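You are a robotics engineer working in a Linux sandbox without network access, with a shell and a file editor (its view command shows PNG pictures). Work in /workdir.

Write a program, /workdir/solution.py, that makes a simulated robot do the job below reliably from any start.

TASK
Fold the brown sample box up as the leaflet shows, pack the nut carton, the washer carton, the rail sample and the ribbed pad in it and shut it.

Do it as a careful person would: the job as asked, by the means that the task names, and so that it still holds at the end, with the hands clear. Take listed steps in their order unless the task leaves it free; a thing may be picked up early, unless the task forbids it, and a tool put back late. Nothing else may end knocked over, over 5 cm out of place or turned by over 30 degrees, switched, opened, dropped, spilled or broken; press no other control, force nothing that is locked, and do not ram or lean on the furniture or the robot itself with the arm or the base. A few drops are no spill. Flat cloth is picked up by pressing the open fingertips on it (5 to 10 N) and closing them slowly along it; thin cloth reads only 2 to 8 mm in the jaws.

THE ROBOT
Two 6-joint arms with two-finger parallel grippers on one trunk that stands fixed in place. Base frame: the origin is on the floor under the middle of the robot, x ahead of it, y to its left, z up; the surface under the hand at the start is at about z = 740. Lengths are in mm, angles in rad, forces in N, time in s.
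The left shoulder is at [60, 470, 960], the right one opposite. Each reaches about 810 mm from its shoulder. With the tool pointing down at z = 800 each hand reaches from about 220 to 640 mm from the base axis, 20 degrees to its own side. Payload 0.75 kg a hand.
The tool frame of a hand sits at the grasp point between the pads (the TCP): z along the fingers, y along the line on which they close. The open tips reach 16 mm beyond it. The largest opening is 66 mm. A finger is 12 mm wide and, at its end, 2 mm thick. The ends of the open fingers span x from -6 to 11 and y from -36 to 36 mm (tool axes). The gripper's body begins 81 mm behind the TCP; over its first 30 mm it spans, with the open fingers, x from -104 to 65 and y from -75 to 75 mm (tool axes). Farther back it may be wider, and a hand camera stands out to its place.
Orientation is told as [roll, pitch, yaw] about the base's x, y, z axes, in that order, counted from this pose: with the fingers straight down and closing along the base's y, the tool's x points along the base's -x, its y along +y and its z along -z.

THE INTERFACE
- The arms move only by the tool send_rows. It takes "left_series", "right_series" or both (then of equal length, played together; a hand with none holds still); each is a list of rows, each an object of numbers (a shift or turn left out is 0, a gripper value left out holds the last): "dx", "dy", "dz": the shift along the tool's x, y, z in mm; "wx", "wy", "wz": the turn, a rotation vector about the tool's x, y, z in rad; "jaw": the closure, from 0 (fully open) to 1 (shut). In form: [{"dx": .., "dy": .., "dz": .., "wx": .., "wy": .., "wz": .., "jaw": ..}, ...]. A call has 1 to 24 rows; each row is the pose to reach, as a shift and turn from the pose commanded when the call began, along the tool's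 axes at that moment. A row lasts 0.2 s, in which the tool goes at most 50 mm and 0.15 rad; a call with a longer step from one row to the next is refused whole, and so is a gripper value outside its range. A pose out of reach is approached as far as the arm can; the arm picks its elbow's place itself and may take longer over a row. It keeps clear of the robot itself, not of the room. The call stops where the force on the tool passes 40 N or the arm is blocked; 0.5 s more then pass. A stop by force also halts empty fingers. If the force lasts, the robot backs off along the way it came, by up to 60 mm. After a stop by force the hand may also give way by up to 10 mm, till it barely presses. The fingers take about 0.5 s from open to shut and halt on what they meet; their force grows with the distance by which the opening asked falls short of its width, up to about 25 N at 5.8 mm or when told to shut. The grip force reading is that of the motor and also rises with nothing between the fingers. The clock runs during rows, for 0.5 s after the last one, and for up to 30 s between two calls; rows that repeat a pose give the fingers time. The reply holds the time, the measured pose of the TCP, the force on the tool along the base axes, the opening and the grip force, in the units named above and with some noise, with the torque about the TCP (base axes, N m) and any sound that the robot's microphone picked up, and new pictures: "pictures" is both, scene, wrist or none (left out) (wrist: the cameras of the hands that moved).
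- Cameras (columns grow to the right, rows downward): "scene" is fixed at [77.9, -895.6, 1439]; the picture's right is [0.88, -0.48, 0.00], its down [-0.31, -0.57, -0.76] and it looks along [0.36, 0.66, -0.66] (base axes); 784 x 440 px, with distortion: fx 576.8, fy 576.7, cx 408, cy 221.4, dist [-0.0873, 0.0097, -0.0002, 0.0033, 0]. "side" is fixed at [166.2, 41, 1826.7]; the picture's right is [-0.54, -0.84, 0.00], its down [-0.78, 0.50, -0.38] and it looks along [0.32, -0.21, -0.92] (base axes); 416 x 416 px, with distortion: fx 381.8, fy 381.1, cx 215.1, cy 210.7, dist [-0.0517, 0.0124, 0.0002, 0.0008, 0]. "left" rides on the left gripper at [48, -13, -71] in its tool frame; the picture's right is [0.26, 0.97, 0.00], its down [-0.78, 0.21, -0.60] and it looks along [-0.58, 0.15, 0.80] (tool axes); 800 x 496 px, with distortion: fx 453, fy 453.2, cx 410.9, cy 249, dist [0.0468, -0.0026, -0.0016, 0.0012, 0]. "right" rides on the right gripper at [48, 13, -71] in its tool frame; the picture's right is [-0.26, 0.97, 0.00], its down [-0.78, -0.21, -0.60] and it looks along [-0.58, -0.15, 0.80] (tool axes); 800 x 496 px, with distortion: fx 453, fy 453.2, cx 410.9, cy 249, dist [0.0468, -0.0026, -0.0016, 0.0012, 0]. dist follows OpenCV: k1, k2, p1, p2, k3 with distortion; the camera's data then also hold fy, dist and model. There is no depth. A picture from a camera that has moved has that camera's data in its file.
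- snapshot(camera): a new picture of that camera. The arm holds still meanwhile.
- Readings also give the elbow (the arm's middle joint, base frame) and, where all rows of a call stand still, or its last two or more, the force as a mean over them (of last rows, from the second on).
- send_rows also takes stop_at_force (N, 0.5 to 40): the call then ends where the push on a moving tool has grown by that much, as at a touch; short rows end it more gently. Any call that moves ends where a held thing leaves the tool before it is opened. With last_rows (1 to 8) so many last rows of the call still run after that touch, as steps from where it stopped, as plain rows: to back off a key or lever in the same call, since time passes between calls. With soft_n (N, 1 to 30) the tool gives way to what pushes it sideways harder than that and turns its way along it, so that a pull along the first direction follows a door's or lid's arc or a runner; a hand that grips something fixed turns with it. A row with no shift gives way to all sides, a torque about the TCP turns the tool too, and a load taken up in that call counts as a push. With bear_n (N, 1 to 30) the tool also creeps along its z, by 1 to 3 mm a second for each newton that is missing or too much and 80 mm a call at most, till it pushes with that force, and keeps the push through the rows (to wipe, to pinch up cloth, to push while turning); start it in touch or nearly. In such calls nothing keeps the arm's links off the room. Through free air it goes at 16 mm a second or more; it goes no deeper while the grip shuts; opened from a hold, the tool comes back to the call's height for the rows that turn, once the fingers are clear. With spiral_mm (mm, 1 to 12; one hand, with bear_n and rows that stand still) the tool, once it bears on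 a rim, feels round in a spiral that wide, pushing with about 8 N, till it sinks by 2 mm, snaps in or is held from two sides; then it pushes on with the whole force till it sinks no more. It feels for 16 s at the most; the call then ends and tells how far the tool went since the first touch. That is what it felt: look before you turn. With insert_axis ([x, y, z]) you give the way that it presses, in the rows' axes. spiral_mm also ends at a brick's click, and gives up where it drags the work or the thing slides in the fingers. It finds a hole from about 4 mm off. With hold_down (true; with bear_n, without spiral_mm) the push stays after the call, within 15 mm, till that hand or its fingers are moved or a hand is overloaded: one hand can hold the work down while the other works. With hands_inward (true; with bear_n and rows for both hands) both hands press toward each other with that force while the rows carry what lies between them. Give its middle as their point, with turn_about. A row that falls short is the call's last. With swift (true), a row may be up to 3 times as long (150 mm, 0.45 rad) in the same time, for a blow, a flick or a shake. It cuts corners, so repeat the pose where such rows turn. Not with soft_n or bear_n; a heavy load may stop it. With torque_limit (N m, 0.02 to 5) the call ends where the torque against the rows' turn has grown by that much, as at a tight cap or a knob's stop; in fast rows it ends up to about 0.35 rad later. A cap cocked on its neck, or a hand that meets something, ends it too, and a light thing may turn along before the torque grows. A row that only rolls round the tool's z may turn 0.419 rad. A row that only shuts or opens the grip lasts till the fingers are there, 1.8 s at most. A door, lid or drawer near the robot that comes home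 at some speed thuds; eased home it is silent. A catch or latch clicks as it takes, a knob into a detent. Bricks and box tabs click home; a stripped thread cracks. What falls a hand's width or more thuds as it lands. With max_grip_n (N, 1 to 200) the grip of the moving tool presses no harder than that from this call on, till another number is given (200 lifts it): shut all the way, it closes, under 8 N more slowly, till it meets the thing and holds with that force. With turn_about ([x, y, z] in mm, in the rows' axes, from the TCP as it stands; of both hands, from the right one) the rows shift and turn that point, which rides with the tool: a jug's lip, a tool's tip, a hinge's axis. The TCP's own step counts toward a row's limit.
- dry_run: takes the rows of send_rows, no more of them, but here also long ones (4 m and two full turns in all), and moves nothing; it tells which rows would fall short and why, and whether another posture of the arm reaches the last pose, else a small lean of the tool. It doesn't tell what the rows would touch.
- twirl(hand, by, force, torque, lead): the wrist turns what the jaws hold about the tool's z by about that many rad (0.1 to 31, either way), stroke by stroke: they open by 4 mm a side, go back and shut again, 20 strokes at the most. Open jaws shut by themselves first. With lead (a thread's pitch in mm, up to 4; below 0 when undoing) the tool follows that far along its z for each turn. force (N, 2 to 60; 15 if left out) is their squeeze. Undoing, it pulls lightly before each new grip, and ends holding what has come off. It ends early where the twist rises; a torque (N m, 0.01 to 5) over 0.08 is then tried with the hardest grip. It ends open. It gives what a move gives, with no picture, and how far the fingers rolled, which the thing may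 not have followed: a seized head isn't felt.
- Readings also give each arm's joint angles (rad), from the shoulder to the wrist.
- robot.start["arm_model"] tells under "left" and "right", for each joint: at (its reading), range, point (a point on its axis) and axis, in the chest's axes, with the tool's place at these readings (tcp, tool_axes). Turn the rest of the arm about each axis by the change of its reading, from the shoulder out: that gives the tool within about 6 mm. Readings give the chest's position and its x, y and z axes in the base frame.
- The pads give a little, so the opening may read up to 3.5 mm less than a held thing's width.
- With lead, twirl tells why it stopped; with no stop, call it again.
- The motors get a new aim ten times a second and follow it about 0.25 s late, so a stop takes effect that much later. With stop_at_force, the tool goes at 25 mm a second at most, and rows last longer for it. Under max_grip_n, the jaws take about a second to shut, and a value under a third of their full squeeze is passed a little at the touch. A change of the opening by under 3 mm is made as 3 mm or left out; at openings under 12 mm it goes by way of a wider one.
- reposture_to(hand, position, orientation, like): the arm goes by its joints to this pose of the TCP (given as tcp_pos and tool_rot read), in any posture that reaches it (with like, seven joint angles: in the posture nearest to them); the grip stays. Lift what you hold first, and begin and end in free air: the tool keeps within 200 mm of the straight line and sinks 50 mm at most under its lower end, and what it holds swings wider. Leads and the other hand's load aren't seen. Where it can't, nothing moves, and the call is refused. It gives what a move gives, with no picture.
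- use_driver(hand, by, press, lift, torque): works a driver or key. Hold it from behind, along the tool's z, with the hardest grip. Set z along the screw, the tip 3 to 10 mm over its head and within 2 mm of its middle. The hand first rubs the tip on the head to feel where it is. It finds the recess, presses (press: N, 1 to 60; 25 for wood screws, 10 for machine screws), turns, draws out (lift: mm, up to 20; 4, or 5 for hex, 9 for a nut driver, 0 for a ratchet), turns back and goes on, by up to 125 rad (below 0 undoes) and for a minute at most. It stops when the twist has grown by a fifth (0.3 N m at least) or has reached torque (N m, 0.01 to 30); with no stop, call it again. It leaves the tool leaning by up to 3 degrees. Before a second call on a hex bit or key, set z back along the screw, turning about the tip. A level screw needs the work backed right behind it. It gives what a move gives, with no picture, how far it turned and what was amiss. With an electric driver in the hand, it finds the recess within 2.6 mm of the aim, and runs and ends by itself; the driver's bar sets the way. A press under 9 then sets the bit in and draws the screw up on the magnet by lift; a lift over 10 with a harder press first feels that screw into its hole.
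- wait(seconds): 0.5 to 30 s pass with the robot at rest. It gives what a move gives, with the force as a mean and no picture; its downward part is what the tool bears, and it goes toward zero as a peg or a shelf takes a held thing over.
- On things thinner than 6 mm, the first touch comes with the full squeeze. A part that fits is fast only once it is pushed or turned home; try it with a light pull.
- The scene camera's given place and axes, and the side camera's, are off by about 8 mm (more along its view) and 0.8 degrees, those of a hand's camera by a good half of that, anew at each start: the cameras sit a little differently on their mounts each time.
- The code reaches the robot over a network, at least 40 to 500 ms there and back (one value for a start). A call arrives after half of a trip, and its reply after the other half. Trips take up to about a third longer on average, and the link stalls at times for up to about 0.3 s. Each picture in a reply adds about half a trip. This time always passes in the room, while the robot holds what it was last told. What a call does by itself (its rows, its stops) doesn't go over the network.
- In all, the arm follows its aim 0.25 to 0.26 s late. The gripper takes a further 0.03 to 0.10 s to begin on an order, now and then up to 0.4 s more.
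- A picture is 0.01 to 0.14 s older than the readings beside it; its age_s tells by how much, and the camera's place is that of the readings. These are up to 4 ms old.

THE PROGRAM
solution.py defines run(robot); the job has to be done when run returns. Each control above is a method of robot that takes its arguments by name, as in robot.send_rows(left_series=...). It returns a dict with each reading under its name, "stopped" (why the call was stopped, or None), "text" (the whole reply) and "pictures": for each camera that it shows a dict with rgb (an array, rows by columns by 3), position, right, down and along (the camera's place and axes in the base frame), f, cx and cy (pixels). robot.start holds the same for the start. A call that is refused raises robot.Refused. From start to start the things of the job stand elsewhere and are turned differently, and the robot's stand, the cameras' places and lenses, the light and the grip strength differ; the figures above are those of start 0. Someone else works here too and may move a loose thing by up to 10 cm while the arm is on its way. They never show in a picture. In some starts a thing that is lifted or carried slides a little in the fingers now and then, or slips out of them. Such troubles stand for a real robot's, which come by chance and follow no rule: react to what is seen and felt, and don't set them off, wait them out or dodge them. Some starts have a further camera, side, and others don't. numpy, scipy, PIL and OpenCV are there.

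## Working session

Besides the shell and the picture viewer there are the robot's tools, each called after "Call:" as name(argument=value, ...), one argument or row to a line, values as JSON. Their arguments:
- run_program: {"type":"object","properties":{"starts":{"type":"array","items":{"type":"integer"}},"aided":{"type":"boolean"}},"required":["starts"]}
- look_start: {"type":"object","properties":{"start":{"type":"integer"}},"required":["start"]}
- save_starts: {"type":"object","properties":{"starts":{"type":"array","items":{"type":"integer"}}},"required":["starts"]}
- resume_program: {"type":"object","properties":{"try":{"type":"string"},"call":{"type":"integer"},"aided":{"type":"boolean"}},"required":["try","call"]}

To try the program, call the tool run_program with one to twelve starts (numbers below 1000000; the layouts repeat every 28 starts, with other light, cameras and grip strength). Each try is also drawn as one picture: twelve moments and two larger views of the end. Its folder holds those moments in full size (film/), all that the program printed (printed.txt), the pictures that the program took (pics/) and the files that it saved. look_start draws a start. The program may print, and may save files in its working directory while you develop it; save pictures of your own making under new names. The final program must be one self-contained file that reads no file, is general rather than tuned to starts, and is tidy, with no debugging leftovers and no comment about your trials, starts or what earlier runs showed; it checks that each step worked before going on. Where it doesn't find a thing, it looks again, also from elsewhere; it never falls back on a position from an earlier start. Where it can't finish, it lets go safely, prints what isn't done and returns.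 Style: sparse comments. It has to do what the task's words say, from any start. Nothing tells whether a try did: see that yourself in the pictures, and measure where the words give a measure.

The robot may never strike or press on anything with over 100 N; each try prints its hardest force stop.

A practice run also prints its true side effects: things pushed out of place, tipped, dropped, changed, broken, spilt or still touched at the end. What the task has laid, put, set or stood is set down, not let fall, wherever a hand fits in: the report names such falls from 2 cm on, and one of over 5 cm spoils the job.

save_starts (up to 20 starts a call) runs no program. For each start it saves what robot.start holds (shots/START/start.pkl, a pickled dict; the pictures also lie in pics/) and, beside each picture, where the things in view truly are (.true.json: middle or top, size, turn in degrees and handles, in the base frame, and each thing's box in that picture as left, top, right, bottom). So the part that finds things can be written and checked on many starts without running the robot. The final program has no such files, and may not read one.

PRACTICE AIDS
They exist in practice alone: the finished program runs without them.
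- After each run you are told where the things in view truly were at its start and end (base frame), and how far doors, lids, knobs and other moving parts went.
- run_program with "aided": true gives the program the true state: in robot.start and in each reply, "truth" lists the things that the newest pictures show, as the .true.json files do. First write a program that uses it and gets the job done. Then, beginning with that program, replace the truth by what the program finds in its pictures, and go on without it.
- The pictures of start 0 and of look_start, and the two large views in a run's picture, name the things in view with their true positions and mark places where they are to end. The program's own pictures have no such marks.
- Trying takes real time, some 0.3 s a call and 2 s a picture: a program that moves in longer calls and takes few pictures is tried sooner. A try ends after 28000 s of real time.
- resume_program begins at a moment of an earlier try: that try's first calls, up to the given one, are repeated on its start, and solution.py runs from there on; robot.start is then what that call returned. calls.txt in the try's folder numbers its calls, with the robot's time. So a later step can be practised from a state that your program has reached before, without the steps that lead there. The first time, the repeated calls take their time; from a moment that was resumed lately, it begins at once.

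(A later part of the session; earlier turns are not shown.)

```bash
cd /workdir && cat src/c_see.py src/d_box.py
```

```text
# ---------------------------------------------------------------- seeing

MAP_CELL = 4.0
MAP_X, MAP_Y = np.meshgrid(np.arange(100, 900, MAP_CELL), np.arange(-700, 700, MAP_CELL), indexing='ij')


def sample(image, pixels):
    pixels = pixels.astype(np.float32)
    return cv2.remap(image.astype(np.float32), pixels[..., 0], pixels[..., 1], cv2.INTER_LINEAR)


def cells(points):
    """Map indices of points on the table."""
    index = np.rint((points[..., :2] - [MAP_X[0, 0], MAP_Y[0, 0]]) / MAP_CELL).astype(int)
    return index[..., 0].clip(0, MAP_X.shape[0] - 1), index[..., 1].clip(0, MAP_X.shape[1] - 1)


def fill_hull(mask, pixels):
    cv2.fillConvexPoly(mask, cv2.convexHull(np.rint(pixels * 8).astype(np.int32)), 1, shift=3)


class View:
    """A hand camera's picture, with its colours told relative to the table's green."""

    def __init__(self, hand, picture):
        self.hand, self.opening, self.lens = hand, hand.opening, picture
        axes = Rotation.from_matrix(camera_axes(picture) @ hand.mount[1].T).as_matrix()
        self.q = hand.inverse(np.asarray(picture['position']) - axes @ hand.mount[0], axes)
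        self.rgb = cv2.GaussianBlur(np.asarray(picture['rgb'], np.float32), (0, 0), 0.9)
        self.size = self.rgb.shape[:2]
        red, green, blue = np.log(self.rgb + 4).transpose(2, 0, 1)
        tone = np.stack([red - green, blue - green, green], -1)
        clear = FINGERS.silhouette(self, self.fingers(hand.mount_error)) == 0
        greenish = tone[clear & (tone[..., 0] < -0.13) & (tone[..., 1] < -0.08) & (green > 3.6)]
        if len(greenish) > 8000 or hand.green is None:
            hand.green = np.median(greenish, 0) if len(greenish) else np.array([-0.23, -0.24, 4.7])
        self.red, self.blue, self.light = (tone - hand.green).transpose(2, 0, 1)
        self.clear = clear
        lit = clear & (self.light > -1.0)
        self.table = lit & (self.red < 0.14) & (abs(self.blue) < 0.17)
        self.card = lit & (abs(self.red - 0.42) < 0.22) & (abs(self.blue + 0.12) < 0.24)

    def fingers(self, mount_error):
        place, axes = self.hand.mount[0] + mount_error[:3], turn(mount_error[3:]) @ self.hand.mount[1]
        return np.array([axes.T] * 2), (np.outer([0.5, -0.5], self.opening * V) - place) @ axes

    def camera(self):
        return self.hand.camera(self.q, self.hand.offsets, self.hand.mount_error)

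    def project(self, points):
        """Pixels of points given in the camera's axes."""
        k1, k2, p1, p2, _ = self.lens['dist']
        x, y = (np.clip(points[..., k] / np.maximum(points[..., 2], 1), -6, 6) for k in (0, 1))
        r2 = np.minimum(x * x + y * y, 1.5)
        gain = 1 + k1 * r2 + k2 * r2 * r2
        x, y = x * gain + 2 * p1 * x * y + p2 * (r2 + 2 * x * x), y * gain + p1 * (r2 + 2 * y * y) + 2 * p2 * x * y
        return np.stack([self.lens['cx'] + self.lens['f'] * x, self.lens['cy'] + self.lens['fy'] * y], -1)

    def on_table(self, pixel, height):
        """Where the ray through a pixel comes down to that height, or None."""
        place, axes = self.camera()
        ray = axes @ [(pixel[0] - self.lens['cx']) / self.lens['f'], (pixel[1] - self.lens['cy']) / self.lens['fy'], 1]
        return place + ray * (TABLE_Z + height - place[2]) / ray[2] if unit(ray)[2] < -0.45 else None

    def top_down(self, image, height=0.0):
        place, axes = self.camera()
        points = (np.stack([MAP_X, MAP_Y, np.full_like(MAP_X, TABLE_Z + height)], -1) - place) @ axes
        return sample(image, self.project(points))


class Shape:
    """Convex parts, given by their corners and sampled along their edges."""

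    def __init__(self, parts):
        rows = []
        for part, corners in enumerate(parts):
            hull = ConvexHull(corners)
            for (face, k), other in np.ndenumerate(hull.neighbors):
                first, second = hull.equations[[face, other], :3]
                if face < other and first @ second < 0.9999:
                    a, b = hull.points[np.delete(hull.simplices[face], k)]
                    rows += [[part, 0 < t < 1, *(a + t * (b - a)), *unit(b - a), *first, *second]
                             for t in np.linspace(0, 1, int(norm(b - a) / 4) + 2)]
        rows = np.array(rows)
        self.part, self.inner = rows[:, 0].astype(int), rows[:, 1] > 0
        self.vectors = rows[:, 2:].reshape(-1, 4, 3)

    def placed(self, poses, chosen=slice(None)):
        """Points, edge directions and the two face normals, for poses (axes, origins) of the parts."""
        axes, origins = poses[0][self.part[chosen]], poses[1][self.part[chosen]]
        points, along, first, second = np.einsum('nij,nkj->kni', axes, self.vectors[chosen])
        return points + origins, along, first, second

    def silhouette(self, view, poses, chosen=True):
        points = self.placed(poses)[0]
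        pixels, mask = view.project(points), np.zeros(view.size, np.uint8)
        for part in np.unique(self.part[(points[:, 2] > 10) & chosen]):
            fill_hull(mask, pixels[(self.part == part) & (points[:, 2] > 10)])
        return mask


def prism(outline, height):
    return [(u, v, z) for u, v in outline for z in (0, height)]


FINGER = np.array([(-1.63, -0.09, 15.85), (6.82, 0.08, 16.24), (8.4, 2.24, 15), (-1.6, 2.2, 15),
                   (-25.1, 6.2, -51), (21.3, 28.8, -48.2), (21, 7, -48), (-25, 28, -51)])
FINGERS = Shape([FINGER, FINGER * [1, -1, 1]])


def in_camera(camera, frame, poses):
    place, axes = camera
    return axes.T @ frame.axes @ poses[0], (frame.point(poses[1]) - place) @ axes


def match_edges(view, shape, poses, inside, outside, span, usable):
    """For the samples on the shape's silhouette, the nearest step from inside to outside."""
    points, along, first, second = shape.placed(poses)
    pixels = view.project(points)
    normals = unit(view.project(points + along) - pixels)[:, ::-1] * [1, -1]
    normals *= np.sign(((view.project(points + first + second) - pixels) * normals).sum(1))[:, None]
    rim = ((points * first).sum(1) * (points * second).sum(1) < 0) & (points[:, 2] > 30) & shape.inner & usable
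    rim &= (pixels > 0).all(1) & (pixels < view.size[::-1]).all(1)
    rim &= sample(shape.silhouette(view, poses), pixels[:, None] + normals[:, None] * [[3], [7]]).max(1) < 0.1
    chosen = np.flatnonzero(rim)
    if not len(chosen):
        return chosen, pixels[chosen], normals[chosen], 0
    offsets = np.arange(-span - 3, span + 3.1, 0.5)
    lines = pixels[chosen, None] + normals[chosen, None] * offsets[:, None]
    rgb, within, without = (sample(image, lines) for image in (view.rgb, inside, outside))
    strength = norm(rgb[:, 8:-4] - rgb[:, 4:-8], axis=2) * (within[:, :-12] > 0.5) * (without[:, 12:] > 0.5)
    strength /= 1 + (offsets[6:-6] / span) ** 2
    best, found = strength.argmax(1), strength.max(1) > 5
    seen = ((within + without)[:, [0, -1]] > 0.5).all(1)
    return chosen[found], lines[found, best[found] + 6], normals[chosen[found]], int((seen | found).sum())


Fit = namedtuple('Fit', 'x covariance inliers share')


def fit_edges(view, shape, place, sigma, inside, outside, spans, usable=True):
    """Adjust the parameters of place(x), a priori zero +- sigma, till the shape's edges match the picture."""
    sigma = np.array(sigma, float)
    x = np.zeros(len(sigma))
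    for span in spans:
        chosen, pixels, normals, seen = match_edges(view, shape, place(x), inside, outside, span, usable)
        scale = max(span / 4, 1.0)

        def misfit(y):
            return ((view.project(shape.placed(place(y), chosen)[0]) - pixels) * normals).sum(1)

        slopes = np.array([(misfit(x + d) - misfit(x - d)) / (2 * d.sum()) for d in np.diag(sigma / 100)])
        for _ in range(5):
            errors = misfit(x)
            weighted = slopes * 0.2 / (scale ** 2 + errors ** 2)
            covariance = np.linalg.inv(weighted @ slopes.T + np.diag(sigma ** -2))
            x = x - covariance @ (weighted @ errors + x / sigma ** 2)
    inliers = int((abs(misfit(x)) < 2).sum())
    return Fit(x, covariance, inliers, inliers / max(seen, 1))


# ---------------------------------------------------------------- the box

def rectangle(u0, u1, v0, v1):
    return [(u0, v0), (u1, v0), (u1, v1), (u0, v1)]


def mirrored(outline, s):
    return [(s * u, v) for u, v in outline]


CARD = 3.0
HINGE_Z = 1.4
WALL = 48.0
LID = 143.1

# Each panel: the one it hangs on, a point of its hinge, the way it points when flat, its outline.
Panel = namedtuple('Panel', 'parent hinge out outline')
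PANELS = {
    'floor': Panel(None, None, None, rectangle(-96.3, 96.3, -76.6, 76.6)),
    'front wall': Panel('floor', -76.6 * V, -V, rectangle(-97.8, 97.8, -124.6, -76.6)),
    'wall top': Panel('front wall', -124.6 * V, -V, rectangle(-93.5, 93.5, -131.5, -124.6)),
    'inner wall': Panel('wall top', -131.5 * V, -V, [(-93.4, -131.5), (93.4, -131.5), (91.5, -176.1), (-91.5, -176.1)]),
    'back wall': Panel('floor', 76.6 * V, V, rectangle(-96, 96, 76.6, 124.5)),
    'lid': Panel('back wall', 124.5 * V, V, rectangle(-92, 92, 124.5, 267.6)),
    'flap': Panel('lid', 267.6 * V, V, [(-86.9, 267.6), (86.9, 267.6), (75.2, 306.9), (-75.2, 306.9)]),
}
for _s in (1, -1):
    PANELS['tab', _s] = Panel('inner wall', -176.1 * V, -V, rectangle(37.3 * _s, 69.5 * _s, -179.1, -176.1))
    PANELS['side', _s] = Panel('floor', 96.3 * _s * U, _s * U, rectangle(96.3 * _s, 144.9 * _s, -73.3, 73.3))
    PANELS['front ear', _s] = Panel(('side', _s), -73.3 * V, -V, mirrored(
        [(99.5, -73.3), (143, -73.3), (143, -111.8), (133, -131.8), (99.5, -131.8)], _s))
    PANELS['back ear', _s] = Panel(('side', _s), 73.3 * V, V, mirrored(
        [(99.4, 73.3), (142.4, 73.3), (142.4, 108.7), (132.4, 128.6), (99.4, 128.6)], _s))
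    PANELS['wing', _s] = Panel('lid', 92 * _s * U, _s * U, mirrored(
        [(92, 130.5), (104.6, 135), (117.4, 148.2), (131.6, 174.1), (131.6, 245.2), (92, 260.6)], _s))
BOX = Shape([prism(panel.outline, CARD) for panel in PANELS.values()])


def panel_poses(angles):
    poses = {}
    for name, panel in PANELS.items():
        axes, origin = poses.get(panel.parent, (np.eye(3), np.zeros(3)))
        if angles.get(name):
            hinge, fold = panel.hinge + HINGE_Z * Z, turn(np.radians(angles[name]) * np.cross(panel.out, Z))
            axes, origin = axes @ fold, origin + axes @ (hinge - fold @ hinge)
        poses[name] = axes, origin
    return tuple(np.array(column) for column in zip(*poses.values()))


FLAT = panel_poses({})


def footprint(frame, outlines):
    mask = np.zeros(MAP_X.shape, np.uint8)
    for outline in outlines:
        points = frame.point(np.pad(outline, ((0, 0), (0, 1))))
        fill_hull(mask, (points[:, 1::-1] - [MAP_Y[0, 0], MAP_X[0, 0]]) / MAP_CELL)
    return mask


def blank_print(frame):
    return footprint(frame, [panel.outline for panel in PANELS.values()])


def find_blank(views):
    """Coarse pose of the flat blank, from anywhere on the table."""
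    votes = [view.top_down(view.card.astype(float) - view.table) for view in views]
    evidence = sum(votes) / (sum(map(abs, votes)) + 0.5)
    middle, half, best = np.array(MAP_X.shape) // 2, 90, (0, None)
    for yaw in np.radians(np.arange(0, 360, 3)):
        inside = blank_print(Frame(MAP_X[tuple(middle)], MAP_Y[tuple(middle)], yaw))
        pattern = 2.0 * inside - cv2.dilate(inside, np.ones((17, 17)))
        pattern = pattern[middle[0] - half:middle[0] + half + 1, middle[1] - half:middle[1] + half + 1]
        score = cv2.filter2D(evidence, -1, pattern, borderType=cv2.BORDER_CONSTANT) / abs(pattern).sum()
        cell = np.unravel_index(score.argmax(), score.shape)
        if score[cell] > best[0]:
            best = score[cell], (MAP_X[cell], MAP_Y[cell], yaw)
    if best[0] < 0.25:
        raise Trouble('the flat box is not to be seen')
    x, y, yaw = best[1]
    return Frame(x, y, wrap(yaw, np.pi), 1 if np.cos(yaw) > 0 else -1)


def carried_by(names):
    """Which samples of the box's edges lie on these panels or on those that hang on them."""
    carried = set(names)
    for name, panel in PANELS.items():
        if panel.parent in carried:
            carried.add(name)
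    return np.array([name in carried for name in PANELS])[BOX.part]


def refit_box(view, frame, angles, spans, ignored=()):
    """The pose of the box and the angles of its bent hinges, from values close by; None if it isn't there."""
    (place, axes), bent = view.camera(), [name for name in angles if angles[name]]

    def state(x):
        return frame.moved(x[:3]), {**angles, **{name: angles[name] + d for name, d in zip(bent, x[9:])}}

    def placed(x):
        moved, changed = state(x)
        return in_camera((place + x[3:6], turn(x[6:9]) @ axes), moved, panel_poses(changed))

    sigma = [10, 10, 0.04] + [0.6] * 3 + [0.002] * 3 + [3] * len(bent)
    fit = fit_edges(view, BOX, placed, sigma, view.card, view.table, spans, ~carried_by(ignored))
    return state(fit.x) if fit.inliers >= 25 and fit.share >= 0.6 else None


def agreement(view, frame, angles, ignored=()):
    """How well the box's silhouette covers the card and spares the table."""
    inside = BOX.silhouette(view, in_camera(view.camera(), frame, panel_poses(angles)), ~carried_by(ignored)) > 0
    return np.count_nonzero(inside & view.card) - np.count_nonzero(inside & view.table)


def read_hinge(view, frame, angles, name, ignored):
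    """A hinge's angle, by the silhouette and by the contrast along the panel's edges."""
    contrast = np.hypot(*np.gradient(view.light)) * cv2.erode(view.clear.astype(np.uint8), np.ones((9, 9)))
    own = BOX.part == list(PANELS).index(name)

    def score(angle):
        guess = {**angles, name: angle}
        points = BOX.placed(in_camera(view.camera(), frame, panel_poses(guess)), own)[0]
        edges = np.minimum(sample(contrast, view.project(points)[None]), 0.06).mean()
        return agreement(view, frame, guess, ignored) + 30000 * edges

    return max(np.arange(-50 if angles[PANELS[name].parent] > 45 else 0, 112, 2.0), key=score)


def locate_box(view, frame, angles, unsure):
    """The pose of the box and its hinge angles; those named unsure may be anything."""
    spans = 24, 12, 6, 4
    for _ in range(2):
        start, guess = unsure and refit_box(view, frame, angles, spans, unsure) or (frame, angles)
        for k, name in enumerate(unsure):
            guess = {**guess, name: read_hinge(view, start, guess, name, unsure[k + 1:])}
        state = refit_box(view, start, guess, spans)
        if state:
            return state
        pose = climb(lambda p: agreement(view, Frame(*p, frame.flip), guess), frame.pose, [30, 30, 0.15])
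        frame = Frame(*pose, frame.flip)
    return None


class Calibration:
    """Joint offsets and camera mounts of both arms, from pictures of the flat blank."""

    SIGMA = np.array([0.04] * 6 + [3.5] * 3 + [0.007] * 3)
    NOISE = np.diag(np.array([0.5] * 3 + [0.002] * 3) ** 2)

    def __init__(self, hands):
        self.hands, self.frames, self.sightings, self.mounts = hands, [], [], []

    def add_fingers(self, view):
        dark = (view.light < -0.8) | (view.light < -0.3) & (view.blue > 0.1)
        ground = (view.light > -0.8) & (abs(view.blue + 0.05) < 0.2)
        fit = fit_edges(view, FINGERS, view.fingers, self.SIGMA[6:], dark, ground, (35, 20, 10, 5, 3))
        if fit.inliers >= 22 and fit.share >= 0.85:
            self.mounts.append((view.hand, fit.x, np.linalg.inv(np.linalg.cholesky(fit.covariance + 4 * self.NOISE))))

    def add_blank(self, view, spans):
        """Find the camera relative to the blank, which lies at about the newest of self.frames."""
        frame, (place, axes) = self.frames[-1], view.camera()

        def camera(x):
            return place + x[:3], turn(x[3:]) @ axes

        fit = fit_edges(view, BOX, lambda x: in_camera(camera(x), frame, FLAT),
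                        [20] * 3 + [0.06] * 3, view.card, view.table, spans)
        if fit.inliers < 50 or fit.share < 0.7:
            return False
        whiten = np.linalg.inv(np.linalg.cholesky(fit.covariance + self.NOISE))
        self.sightings.append((view.hand, view.q, len(self.frames) - 1, frame, camera(fit.x), whiten))
        return True

    def solve(self):
        def split(x):
            errors = dict(zip(self.hands, x[:24].reshape(2, 12)))
            return errors, [frame.moved(d) for frame, d in zip(self.frames, x[24:].reshape(-1, 3))]

        def residuals(x):
            errors, frames = split(x)
            terms = [whiten @ (errors[hand][6:] - seen) for hand, seen, whiten in self.mounts]
            for hand, q, k, then, (seen_place, seen_axes), whiten in self.sightings:
                place, axes = hand.camera(q, errors[hand][:6], errors[hand][6:])
                swing = then.axes @ frames[k].axes.T @ axes @ seen_axes.T
                terms.append(whiten @ np.r_[then.point(frames[k].local(place)) - seen_place, turn_vector(swing)])
            return np.concatenate([x / sigma] + [term / (1 + term @ term / 40) ** 0.35 for term in terms])

        sigma = np.r_[self.SIGMA, self.SIGMA, [100, 100, 0.5] * len(self.frames)]
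        start = np.concatenate([np.r_[hand.offsets, hand.mount_error] for hand in self.hands])
        x = least_squares(residuals, np.pad(start, (0, len(sigma) - 24)), x_scale=sigma, max_nfev=15).x
        errors, self.frames = split(x)
        for hand in self.hands:
            hand.offsets, hand.mount_error = errors[hand][:6], errors[hand][6:]
            hand.aim = hand.tip()
        return self.frames[-1]
```

```bash
cd /workdir && cat src/e_items.py src/f_job.py
```

```text
# ---------------------------------------------------------------- the samples

def purple(view):
    return (view.blue > 0.42) & (view.red > 0.15) & (view.light > -1.2)


def yellow(view):
    return (view.blue + 0.8 * abs(view.red - 0.35) < -0.3) & (view.light > -0.8)


def pale(view):
    return (abs(view.red - 0.2) < 0.2) & (abs(view.blue - 0.24) < 0.17) & (view.light > -0.15) & ~view.table


def black(view):
    return (view.light < -0.9) | (view.light < -0.3) & (view.red > 0.1) & (abs(view.blue - 0.3) < 0.17)


Item = namedtuple('Item', 'name size colour label')
ITEMS = (Item('nut carton', (62, 42, 19), purple, True), Item('washer carton', (62, 42, 19), yellow, True),
         Item('rail sample', (80, 20, 20), pale, False), Item('ribbed pad', (45, 45, 18), black, False))
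Sighting = namedtuple('Sighting', 'frame size score')


def outline(size, margin=0):
    return rectangle(-size[0] / 2 - margin, size[0] / 2 + margin, -size[1] / 2 - margin, size[1] / 2 + margin)


def fit_block(view, own, size, centre):
    """Lay a block of that size over the pixels that have its colours."""
    place, axes = view.camera()
    corners, rim = np.array(prism(outline(size), size[2])), np.array(prism(outline(size, 5), size[2]))
    distance = max((centre - place) @ axes[:, 2], 60)
    radius = int(norm(size) * view.lens['f'] / distance) + 10
    corner = view.project((centre - place) @ axes).astype(int) - radius
    own, clear, ground = (cv2.warpAffine(image.astype(np.float32), np.c_[np.eye(2), -corner], (2 * radius,) * 2)
                          for image in (own, view.clear, view.table | view.card))
    gap = int(4 * view.lens['f'] / distance) * 2 + 1
    own = cv2.morphologyEx(own, cv2.MORPH_CLOSE, cv2.getStructuringElement(cv2.MORPH_ELLIPSE, (gap, gap)))
    ground *= 1 - own

    def drawn(pose, points):
        mask = np.zeros(own.shape, np.float32)
        fill_hull(mask, view.project((Frame(*pose).point(points) - place) @ axes) - corner)
        return mask

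    def score(pose):
        return np.vdot(0.5 * drawn(pose, corners[1::2]) + drawn(pose, corners), own - ground)

    pose = climb(score, max(([*centre[:2], yaw] for yaw in np.arange(12) * np.pi / 12), key=score), [10, 10, 0.25])
    top, ring = drawn(pose, corners[1::2]), drawn(pose, rim) - drawn(pose, corners)
    shown = np.vdot(top + ring, clear) / max((top + ring).sum(), 1)
    filled = np.vdot(top, own) / max(np.vdot(top, clear), 1)
    apart = np.vdot(ring, ground) / max(np.vdot(ring, clear), 1)
    return Sighting(Frame(*pose), size, filled + apart + shown if min(shown, filled, apart + 0.1) > 0.7 else 0)


def sight_item(view, item, near=None, radius=0):
    """The best match for the item in a picture, within the radius of a place if one is given."""
    seed = (item.colour(view) & view.clear).astype(np.uint8)
    seed = cv2.morphologyEx(cv2.morphologyEx(seed, cv2.MORPH_OPEN, np.ones((2, 2))), cv2.MORPH_CLOSE, np.ones((7, 7)))
    own = (item.colour(view) | (pale(view) & item.label)) & view.clear
    _, _, stats, centres = cv2.connectedComponentsWithStats(seed)
    sightings = []
    for area, pixel in zip(stats[1:, cv2.CC_STAT_AREA], centres[1:]):
        centre = view.on_table(pixel, 14)
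        if centre is None or not (170 < centre[0] < 840 and abs(centre[1]) < 660):
            continue
        area = area * (norm(centre - view.camera()[0]) / view.lens['f']) ** 2 / np.prod(item.size[:2])
        if 0.12 < area < 4 and (near is None or norm((centre - near)[:2]) < radius):
            sightings.append(fit_block(view, own, item.size, centre))
    return max((sighting for sighting in sightings if sighting.score), key=lambda s: s.score, default=None)


Grasp = namedtuple('Grasp', 'tip axes strain')
GRIP_Z = 7.0
# In the tool's axes from the tip: where to hover for a look, and balls of 35 mm round the gripper's body.
HOVER = np.array([30, 0, -110])
BODY = np.array([(45, 0, -100), (-5, 50, -105), (-5, -50, -105), (-85, 0, -128), (0, 0, -170), (0, 0, -230)])


def lid_clearance(box, tip, axes):
    """How far a hand that comes down to the tip stays from the half-raised lid."""
    points = box.local(tip + np.vstack([BODY, BODY + HOVER]) @ axes.T)
    return norm(points - points.clip((-100, 70, 0), (100, 212, 185)), axis=1).min() - 35


def choose_grasp(hand, sighting, lean, room, box):
    """Across the thing's width with the given lean if possible, else the least strained way to reach it."""
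    length, width, height = sighting.size
    tip, grasps = sighting.frame.point((height - 19 + GRIP_Z) * Z), []
    skews = (0, 12, -12, 24, -24) + (36, -36) * (width < 30)
    for quarter in range(0, 4, 1 if length == width else 2):
        for skew in skews:
            for leaning in (lean, 0, 20, 30, 38):
                wanted = sighting.frame.axes @ turn(np.radians(90 * quarter + skew) * Z) @ tool(0, -leaning)
                if norm(hand.arm(tip, wanted)) > REACH + 40:
                    continue
                axes = hand.lean_in(tip, wanted)
                q, extra = hand.joints(tip, axes), np.degrees(norm(turn_vector(axes.T @ wanted)))
                if q[4] < 0.3 or abs(q[5]) > 2.75 or abs(q[3]) > 2.0 or abs(axes[2, 0]) > 0.66:
                    continue
                space = room[cells(tip + np.outer([-40, -32, 32, 40], axes[:, 1]))].min()
                strain = abs(skew) + 2 * extra + 0.5 * abs(leaning - lean)
                if box:
                    strain += max(12 - lid_clearance(box, tip, axes), 0)
                grasps.append((strain + 2 * max(8 - space, 0) + abs(q[5]) + abs(q[3]), Grasp(tip, axes, strain)))
    if not grasps:
        raise Trouble(f'the {hand.name} hand cannot reach it')
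    return min(grasps, key=lambda pair: pair[0])[1]


def distance_to(mask):
    """For each cell of the map, how far it is from the mask."""
    return cv2.distanceTransform((mask == 0).astype(np.uint8), cv2.DIST_L2, 5) * MAP_CELL


def edge_points(size):
    return np.array([(a * size[0] / 2, b * size[1] / 2, 0) for a in (-1, -0.5, 0, 0.5, 1) for b in (-1, 0, 1)])


# ---------------------------------------------------------------- the job

# Where both arms reach every crease, for a lid that points to the left.
WORK_POSE = (402.0, -45.0, np.radians(-8))
# Tip and leans for the right hand; the left one mirrors them.
SURVEY = (((400, -140, 280), (-80, 0, -20)), ((440, -350, 300), (0, 0, 0)), ((300, -330, 300), (0, 10, 0)),
          ((330, -130, 290), (0, 5, -10)), ((400, -260, 280), (90, 0, -10)), ((470, -300, 250), (150, -20, -5)))
# Views of the blank in the box frame, for the hand at its front wall and the hand at its lid.
FORE_VIEWS = (((30, -150, 150), (90, 0, 10)), ((40, -20, 110), (90, 8, -25)), ((-60, -130, 130), (0, 0, -15)),
              ((0, -40, 140), (-90, 0, -25)))
AFT_VIEWS = (((0, 250, 150), (90, 0, 25)), ((40, 170, 130), (80, 0, 35)), ((-60, 220, 130), (0, 0, 25)),
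             ((0, 260, 160), (-90, 0, 10)))
FRONT_VIEW = Way((-20, -160, 210), tool(90, 0, 3), OPEN, NO_FORCE, 0)
LID_VIEW = Way((20, 240, 210), tool(90, 0, 33), OPEN, NO_FORCE, 0)
SIDE_VIEWS = {s: FRONT_VIEW._replace(at=(60 * s - 10, -175, 165)) for s in (1, -1)}
BACK_VIEW = LID_VIEW._replace(at=(45, 170, 215))
WING_VIEWS = {s: LID_VIEW._replace(at=(40 * s + 20, 210, 220)) for s in (1, -1)}
STAND_BACK = Way((0, -260, 170), tool(90), OPEN, NO_FORCE, 0)
TRIES = 4


def arc(hinge, out, angle, radius, push=0.0, squeeze=0.0):
    """The waypoint on a panel's outer face, pushing it round its hinge and squeezing it toward the hinge."""
    along, round_ = heading(angle, out, Z), heading(angle + 90, out, Z)
    return Way(hinge + HINGE_Z * (Z - round_) + radius * along, force=push * round_ - squeeze * along)


def lid_way(wall, lid, radius, push=1.0):
    """The waypoint on the lid's outside; under a low lid the finger meets it at its far edge."""
    hinge, slope = PANELS['back wall'].hinge + WALL * heading(wall, V, Z), wall + lid
    if slope >= 45:
        return arc(hinge, V, slope, radius, push)
    way = arc(hinge, V, slope, LID, push)
    return way._replace(at=way.at - (LID - radius) * heading(45, V, Z))


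def corner_way(lid, flap, push):
    """One finger on the lid and the other on its flap."""
    upper = lid_way(90, lid, 123).at
    hinge = PANELS['back wall'].hinge + WALL * Z + LID * heading(90 + lid, V, Z)
    span = upper - arc(hinge, V, 90 + lid + flap, 24).at
    return Way(upper, tool(0, 0, -np.degrees(np.arctan2(span[2], span[1]))), norm(span), (0, push, -0.5), 1)


class Job:
    """The fore hand works on the front wall's side of the box, the aft hand on the lid's side."""

    def __init__(self, robot):
        self.arms = Arms(robot)
        self.calibration = Calibration(self.arms.hands)
        self.box = self.fore = self.aft = None
        self.angles, self.unsure = dict.fromkeys(PANELS, 0.0), []
        self.free = np.zeros(MAP_X.shape, bool)
        self.places, self.packed = {}, []

    def move(self, paths, **options):
        self.arms.move(self.box, paths, **options)

    def rise(self, hand, height):
        """Let off the force and go straight up, if the hand is lower."""
        at = TABLE.local(hand.aim[0])
        self.arms.move(TABLE, {hand: [Way(force=NO_FORCE, finger=0), Way((*at[:2], max(at[2], height)))]}, step=20)

    # ------------------------------------------------------------ finding the things

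    def survey(self, shift=(0, 0, 0)):
        views = []
        for hand in self.arms.hands:
            self.rise(hand, 240)
        for at, leans in SURVEY:
            paths = {hand: [Way(np.add(at, shift) * [1, hand.side, 1], Frame(flip=hand.side).tool(tool(*leans)), OPEN)]
                     for hand in self.arms.hands}
            self.arms.move(TABLE, paths, step=40, hold=1)
            views += [self.arms.view(hand) for hand in self.arms.hands]
        return views

    def calibrate(self, views):
        """Refine the calibration and the pose of the blank; tells whether both hands saw it."""
        calibration, known = self.calibration, len(self.calibration.sightings)
        self.box = find_blank(views)
        calibration.frames.append(self.box)
        for spans in ((60, 40, 25, 12, 6, 4), (24, 12, 6, 3), (8, 4, 3)):
            del calibration.sightings[known:]
            good = {view.hand for view in views if calibration.add_blank(view, spans)}
            self.box = calibration.solve()
        return len(good) == 2

    def find_things(self):
        for shift in ((0, 0, 0), (40, -30, 30), (-30, -10, 40)):
            views = self.survey(shift)
            for view in views:
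                self.calibration.add_fingers(view)
            if not self.calibrate(views):
                continue
            self.fore, self.aft = (self.arms.right, self.arms.left)[::self.box.flip]
            self.free |= sum(view.top_down(view.table) > 0.9 for view in views) > 0
            for item in ITEMS:
                self.note_item(item, views)
            if len(self.places) == len(ITEMS):
                break
        if self.fore is None:
            raise Trouble('the flat box was not found')

    def note_item(self, item, views, near=None, radius=0):
        sightings = [s for s in (sight_item(view, item, near, radius) for view in views) if s]
        if sightings:
            self.set_place(item, max(sightings, key=lambda s: s.score))
        return bool(sightings)

    def set_place(self, item, sighting):
        if item in self.places:
            old = self.places[item]
            self.free |= footprint(old.frame, [outline(old.size, 12)]) > 0
        self.places[item] = sighting

    def room(self, item):
        """How far each cell of the table is from everything but this item and the flat box."""
        own = self.places[item]
        taken = ~(self.free | (blank_print(self.box) | footprint(own.frame, [outline(own.size, 14)]) > 0))
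        taken = cv2.morphologyEx(taken.astype(np.uint8), cv2.MORPH_OPEN, np.ones((3, 3)))
        for other, place in self.places.items():
            if other != item:
                taken |= footprint(place.frame, [outline(place.size)])
        return distance_to(taken)

    def look(self, hand, way):
        """Measure the box's pose and hinge angles from about this waypoint."""
        for shift in ((0, 0, 0), (-40, 0, 50), (30, 0, 100)):
            self.move({hand: [way._replace(at=np.add(way.at, shift))]}, hold=1)
            view = self.arms.view(hand)
            state = locate_box(view, self.box, self.angles, self.unsure)
            if state:
                (self.box, self.angles), self.unsure = state, []
                return view
        raise Trouble('the box is not where it was')

    # ------------------------------------------------------------ handling the samples

    def hand_for(self, item):
        return self.arms.left if self.places[item].frame.pose[1] > 0 else self.arms.right

    def packing_lean(self, hand):
        return 20 if hand is self.aft else 5

    def grasp_for(self, item, lid_up):
        hand = self.hand_for(item)
        return choose_grasp(hand, self.places[item], self.packing_lean(hand), self.room(item), lid_up and self.work_frame())

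    def travel(self, hand, at, axes, height, **options):
        """Go to a point given in the base frame, at no less than that height."""
        here, there = TABLE.local(hand.aim[0]), TABLE.local(at)
        height = max(here[2], there[2], height)
        ways = [Way((*here[:2], height), finger=0), Way((*there[:2], height), axes), Way(there)]
        self.arms.move(TABLE, {hand: ways}, **options)

    def search(self, item):
        """Look for an item that is not where it was: from above that place first, then all over the table."""
        hand, near = self.hand_for(item), self.places[item].frame.origin if item in self.places else None
        outward = unit((near - hand.shoulder) * [1, 1, 0])
        for swing in (0, 0.9):
            facing = turn((np.arctan2(outward[1], outward[0]) + swing * hand.side) * Z)
            self.travel(hand, near - 110 * facing[:, 0] + 250 * Z, facing @ tool(0), 250, hold=1)
            if self.note_item(item, [self.arms.view(hand)], near, 220):
                return
        if not any(self.note_item(item, self.survey(shift)) for shift in ((0, 0, 0), (40, -30, 30))):
            raise Trouble(f'the {item.name} was not found')

    def approach(self, item):
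        """Hover over the item till two looks agree on where it lies; gives the hand and the grasp."""
        lid_up = self.angles['back wall'] > 10
        for _ in range(2 * TRIES):
            hand, grasp, before = self.hand_for(item), self.grasp_for(item, lid_up), self.places[item].frame
            height = 225 if lid_up and hand is self.aft and norm(hand.aim[0] - grasp.tip) > 160 else 90
            self.arms.move(TABLE, {hand: [Way(width=OPEN)]})
            self.travel(hand, grasp.tip + grasp.axes @ HOVER, grasp.axes, height, hold=1)
            if not self.note_item(item, [self.arms.view(hand)], before.origin, 130):
                self.search(item)
                continue
            change = before.gap(self.places[item].frame)
            if norm(change[:2]) > 20 or abs(wrap(change[2], np.pi / 2)) > 0.3:
                continue
            grasp, before = self.grasp_for(item, lid_up), self.places[item].frame
            if norm(turn_vector(grasp.axes.T @ hand.aim[1])) > 0.4:
                continue
            self.arms.move(TABLE, {hand: [Way(TABLE.local(grasp.tip + grasp.axes @ [18, 0, -45]), grasp.axes)]}, step=15, hold=1)
            if self.note_item(item, [self.arms.view(hand)], before.origin, 40):
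                change = before.gap(self.places[item].frame)
                if norm(change[:2]) < 6 and abs(wrap(change[2], np.pi / 2)) < 0.15:
                    return hand, grasp._replace(tip=grasp.tip + [*change[:2], 0])
        raise Trouble(f'the {item.name} could not be approached')

    def grip(self, hand, item, grasp):
        at, width = TABLE.local(grasp.tip), self.places[item].size[1]
        self.arms.move(TABLE, {hand: [Way(at + 22 * Z), Way(at)]}, step=6, hold=1)
        self.arms.move(TABLE, {hand: [Way(width=width - 9)]}, hold=4)
        self.check_held(hand, item)
        self.arms.move(TABLE, {hand: [Way(at + 38 * Z)]}, step=10, carrying=True)
        self.check_held(hand, item)

    def check_held(self, hand, item):
        if not -5 < hand.opening - self.places[item].size[1] < 16:
            raise Trouble(f'the {item.name} is not in the fingers')

    def set_down(self, hand, item, frame, at):
        """Lower the held item till it rests on the point, let go and draw back."""
        at = np.add(at, (self.places[item].size[2] - 19 + GRIP_Z) * Z)
        self.arms.move(frame, {hand: [Way(at + 12 * Z)]}, step=12, carrying=True)
        self.arms.move(frame, {hand: [Way(at), Way(force=-2 * Z)]}, step=4, hold=1)
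        self.arms.move(frame, {hand: [Way(width=min(hand.opening + 10, OPEN))]}, hold=3)
        self.arms.move(frame, {hand: [Way(at + 25 * Z, force=NO_FORCE), Way(at + 70 * Z)]}, step=10)

    def work_frame(self):
        x, y, yaw = WORK_POSE
        return Frame(x, y * self.box.flip, yaw * self.box.flip, self.box.flip)

    def slide_frames(self):
        gap = self.box.gap(self.work_frame())
        return [self.box.moved(t * gap) for t in np.linspace(0, 1, 9)]

    def box_distance(self):
        """How far each cell of the table is from the box and from its way to the working place."""
        return distance_to(sum(map(blank_print, self.slide_frames())))

    def needs_parking(self, item):
        place = self.places[item]
        in_the_way = self.box_distance()[cells(place.frame.point(edge_points(place.size)))].min() < 26
        return in_the_way or self.grasp_for(item, True).strain > 5

    def parking(self, hand, item, grasp):
        """A free spot near by, clear of the box and easy to reach, and the turn that goes with it."""
        place, room, box = self.places[item], self.room(item), self.box_distance()
        spots = np.stack([MAP_X, MAP_Y, np.full_like(MAP_X, TABLE_Z)], -1)[::2, ::2].reshape(-1, 3)
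        reach = norm((spots - hand.shoulder)[:, :2], axis=1)
        spots = spots[(reach > 300) & (reach < 560) & (spots[:, 1] * hand.side < -60)]
        options = []
        for swing in np.radians([0, 30, -30, 60, -60, 90, -90]):
            body = cells(spots[:, None] + edge_points(place.size) @ (turn(swing * Z) @ place.frame.axes).T)
            fingers = cells(spots[:, None] + np.outer([-42, 42], turn(swing * Z) @ grasp.axes[:, 1]))
            slack = np.min([room[body].min(1) - 16, box[body].min(1) - 34, room[fingers].min(1) - 8], 0)
            merit = np.minimum(slack, 12) - 0.04 * norm(spots - place.frame.origin, axis=1) - 2 * abs(swing)
            options += [(merit[k], slack[k], spots[k], swing) for k in np.argsort(-merit)[:60:3]]
        for _, slack, spot, swing in sorted(options, key=lambda option: -option[0]):
            q = hand.joints(spot, turn(swing * Z) @ grasp.axes)
            if slack > -10 and q[4] > 0.2 and abs(q[5]) < 2.8 and abs(q[5] - hand.joints(*grasp[:2])[5]) < 2.5:
                parked = place._replace(frame=Frame(*spot[:2], place.frame.pose[2] + swing))
                if choose_grasp(hand, parked, self.packing_lean(hand), room, self.work_frame()).strain < 1:
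                    return parked, swing
        raise Trouble(f'there is no free spot for the {item.name}')

    def park(self, hand, item, grasp):
        parked, swing = self.parking(hand, item, grasp)
        spot = parked.frame.origin
        self.grip(hand, item, grasp)
        self.set_place(item, parked)
        self.travel(hand, spot + hand.aim[0][2] * Z - TABLE_Z * Z, turn(swing * Z) @ grasp.axes, 0, step=20, carrying=True)
        self.set_down(hand, item, TABLE, TABLE.local(spot))

    def clear_way(self):
        """Set the samples that lie in the box's way, or are hard to reach, on a better spot."""
        for item in ITEMS:
            if item in self.places and self.needs_parking(item):
                for _ in range(TRIES):
                    hand, grasp = self.approach(item)
                    if not self.needs_parking(item):
                        break
                    self.park(hand, item, grasp)
                self.rise(hand, 150)

    def slot(self, hand, item):
        """Where the item goes in the box: the cartons in the row on their own side, the rail between them."""
        row = 1 if self.box.flip > 0 else -1
        u, v = {'nut carton': (45, 27 * row), 'washer carton': (-45, 27 * row),
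                'rail sample': (0, 12 * row), 'ribbed pad': (-42, -33 * row)}[item.name]
        return np.array([u, v + 2, CARD])

    def pack(self, item):
        for _ in range(TRIES):
            hand, grasp = self.approach(item)
            if grasp.strain <= 5:
                break
            self.park(hand, item, grasp)
        else:
            raise Trouble(f'the {item.name} cannot be gripped squarely')
        sign, slot = 1 if hand is self.aft else -1, self.slot(hand, item)
        axes = tool(-90 * sign, 0, sign * self.packing_lean(hand))
        if hand is self.aft:
            self.rise(self.fore, 120)
            self.move({self.fore: [STAND_BACK]})
        self.grip(hand, item, grasp)
        self.travel(hand, self.box.point(slot + 85 * Z), self.box.tool(axes), 225 if hand is self.aft else 88, step=25, carrying=True)
        self.check_held(hand, item)
        self.set_down(hand, item, self.box, slot)
        self.set_place(item, self.places[item]._replace(frame=Frame(*self.box.point(slot)[:2], self.box.pose[2] + np.pi / 2)))
        if hand is self.aft:
            self.move({hand: [Way((0, 20, 225)), Way((-30, 330, 225))]})
        view = self.look(self.fore, Way(slot + [0, -55, 130], tool(90, 0, -5), OPEN))
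        if not self.note_item(item, [view], self.box.origin, 110):
            raise Trouble(f'the {item.name} is not in the box')
        self.packed.append(item)

    # ------------------------------------------------------------ bringing the blank within reach

    def drag(self):
        """Slide the blank to the working place under the fingertips of both hands."""
        frames, press = self.slide_frames(), 14.0
        edge = max(MAP_X[self.free.sum(1) > 60].min() + 45, 285)
        spots = {self.fore: [(u, v) for v in (-152, -100, -55, 0) for u in (0, 55, -55)],
                 self.aft: [(u, v) for v in (245, 220, 195, 165) for u in (0, 40, 70, -60)]}
        down, touch, slide, up = {}, {}, {}, {}
        for hand, sign in ((self.fore, -1), (self.aft, 1)):
            axes = tool(90, 0, 15 * sign)
            spot = max(((u, v, CARD) for u, v in spots[hand]),
                       key=lambda p: min(frames[0].point(p)[0], frames[-1].point(p)[0], edge))
            track = np.array([TABLE.local(frame.point(spot)) for frame in frames])
            pulls = 0.35 * press * unit(np.gradient(track, axis=0)) - press * Z
            self.rise(hand, 90)
            down[hand] = [Way(np.add(spot, 90 * Z), axes, 20, NO_FORCE, 0), Way(np.add(spot, 10 * Z))]
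            touch[hand] = [Way(spot), Way(force=-press * Z)]
            slide[hand] = [Way(p, frame.tool(axes), force=pull) for p, frame, pull in zip(track, frames, pulls)]
            up[hand] = [Way(force=-press * Z), Way(force=NO_FORCE), Way(track[-1] + 15 * Z)]
        self.move(down)
        self.move(touch, step=4, hold=1)
        self.arms.move(TABLE, slide, step=40, hold=2)
        self.arms.move(TABLE, up, step=8)
        self.free |= blank_print(self.box) * (MAP_X > edge - 45) > 0
        self.box = frames[-1]

    def view_blank(self, count):
        views = []
        for hand in self.arms.hands:
            self.rise(hand, 90)
        for (fore_at, fore_leans), (aft_at, aft_leans) in zip(FORE_VIEWS[:count], AFT_VIEWS):
            self.move({self.fore: [Way(fore_at, tool(*fore_leans), OPEN)],
                       self.aft: [Way(aft_at, tool(*aft_leans), OPEN)]}, hold=1)
            views += [self.arms.view(hand) for hand in self.arms.hands]
        if not self.calibrate(views):
            self.calibrate(self.survey())

    def place_blank(self):
        for _ in range(6):
            gap = self.box.gap(self.work_frame())
            if norm(gap[:2]) < 9 and abs(gap[2]) < 0.045:
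                break
            self.clear_way()
            self.drag()
            self.view_blank(1)
        gap = self.box.gap(self.work_frame())
        if norm(gap[:2]) > 25 or abs(gap[2]) > 0.12:
            raise Trouble('the flat box could not be brought within reach')
        self.clear_way()
        self.view_blank(4)
```

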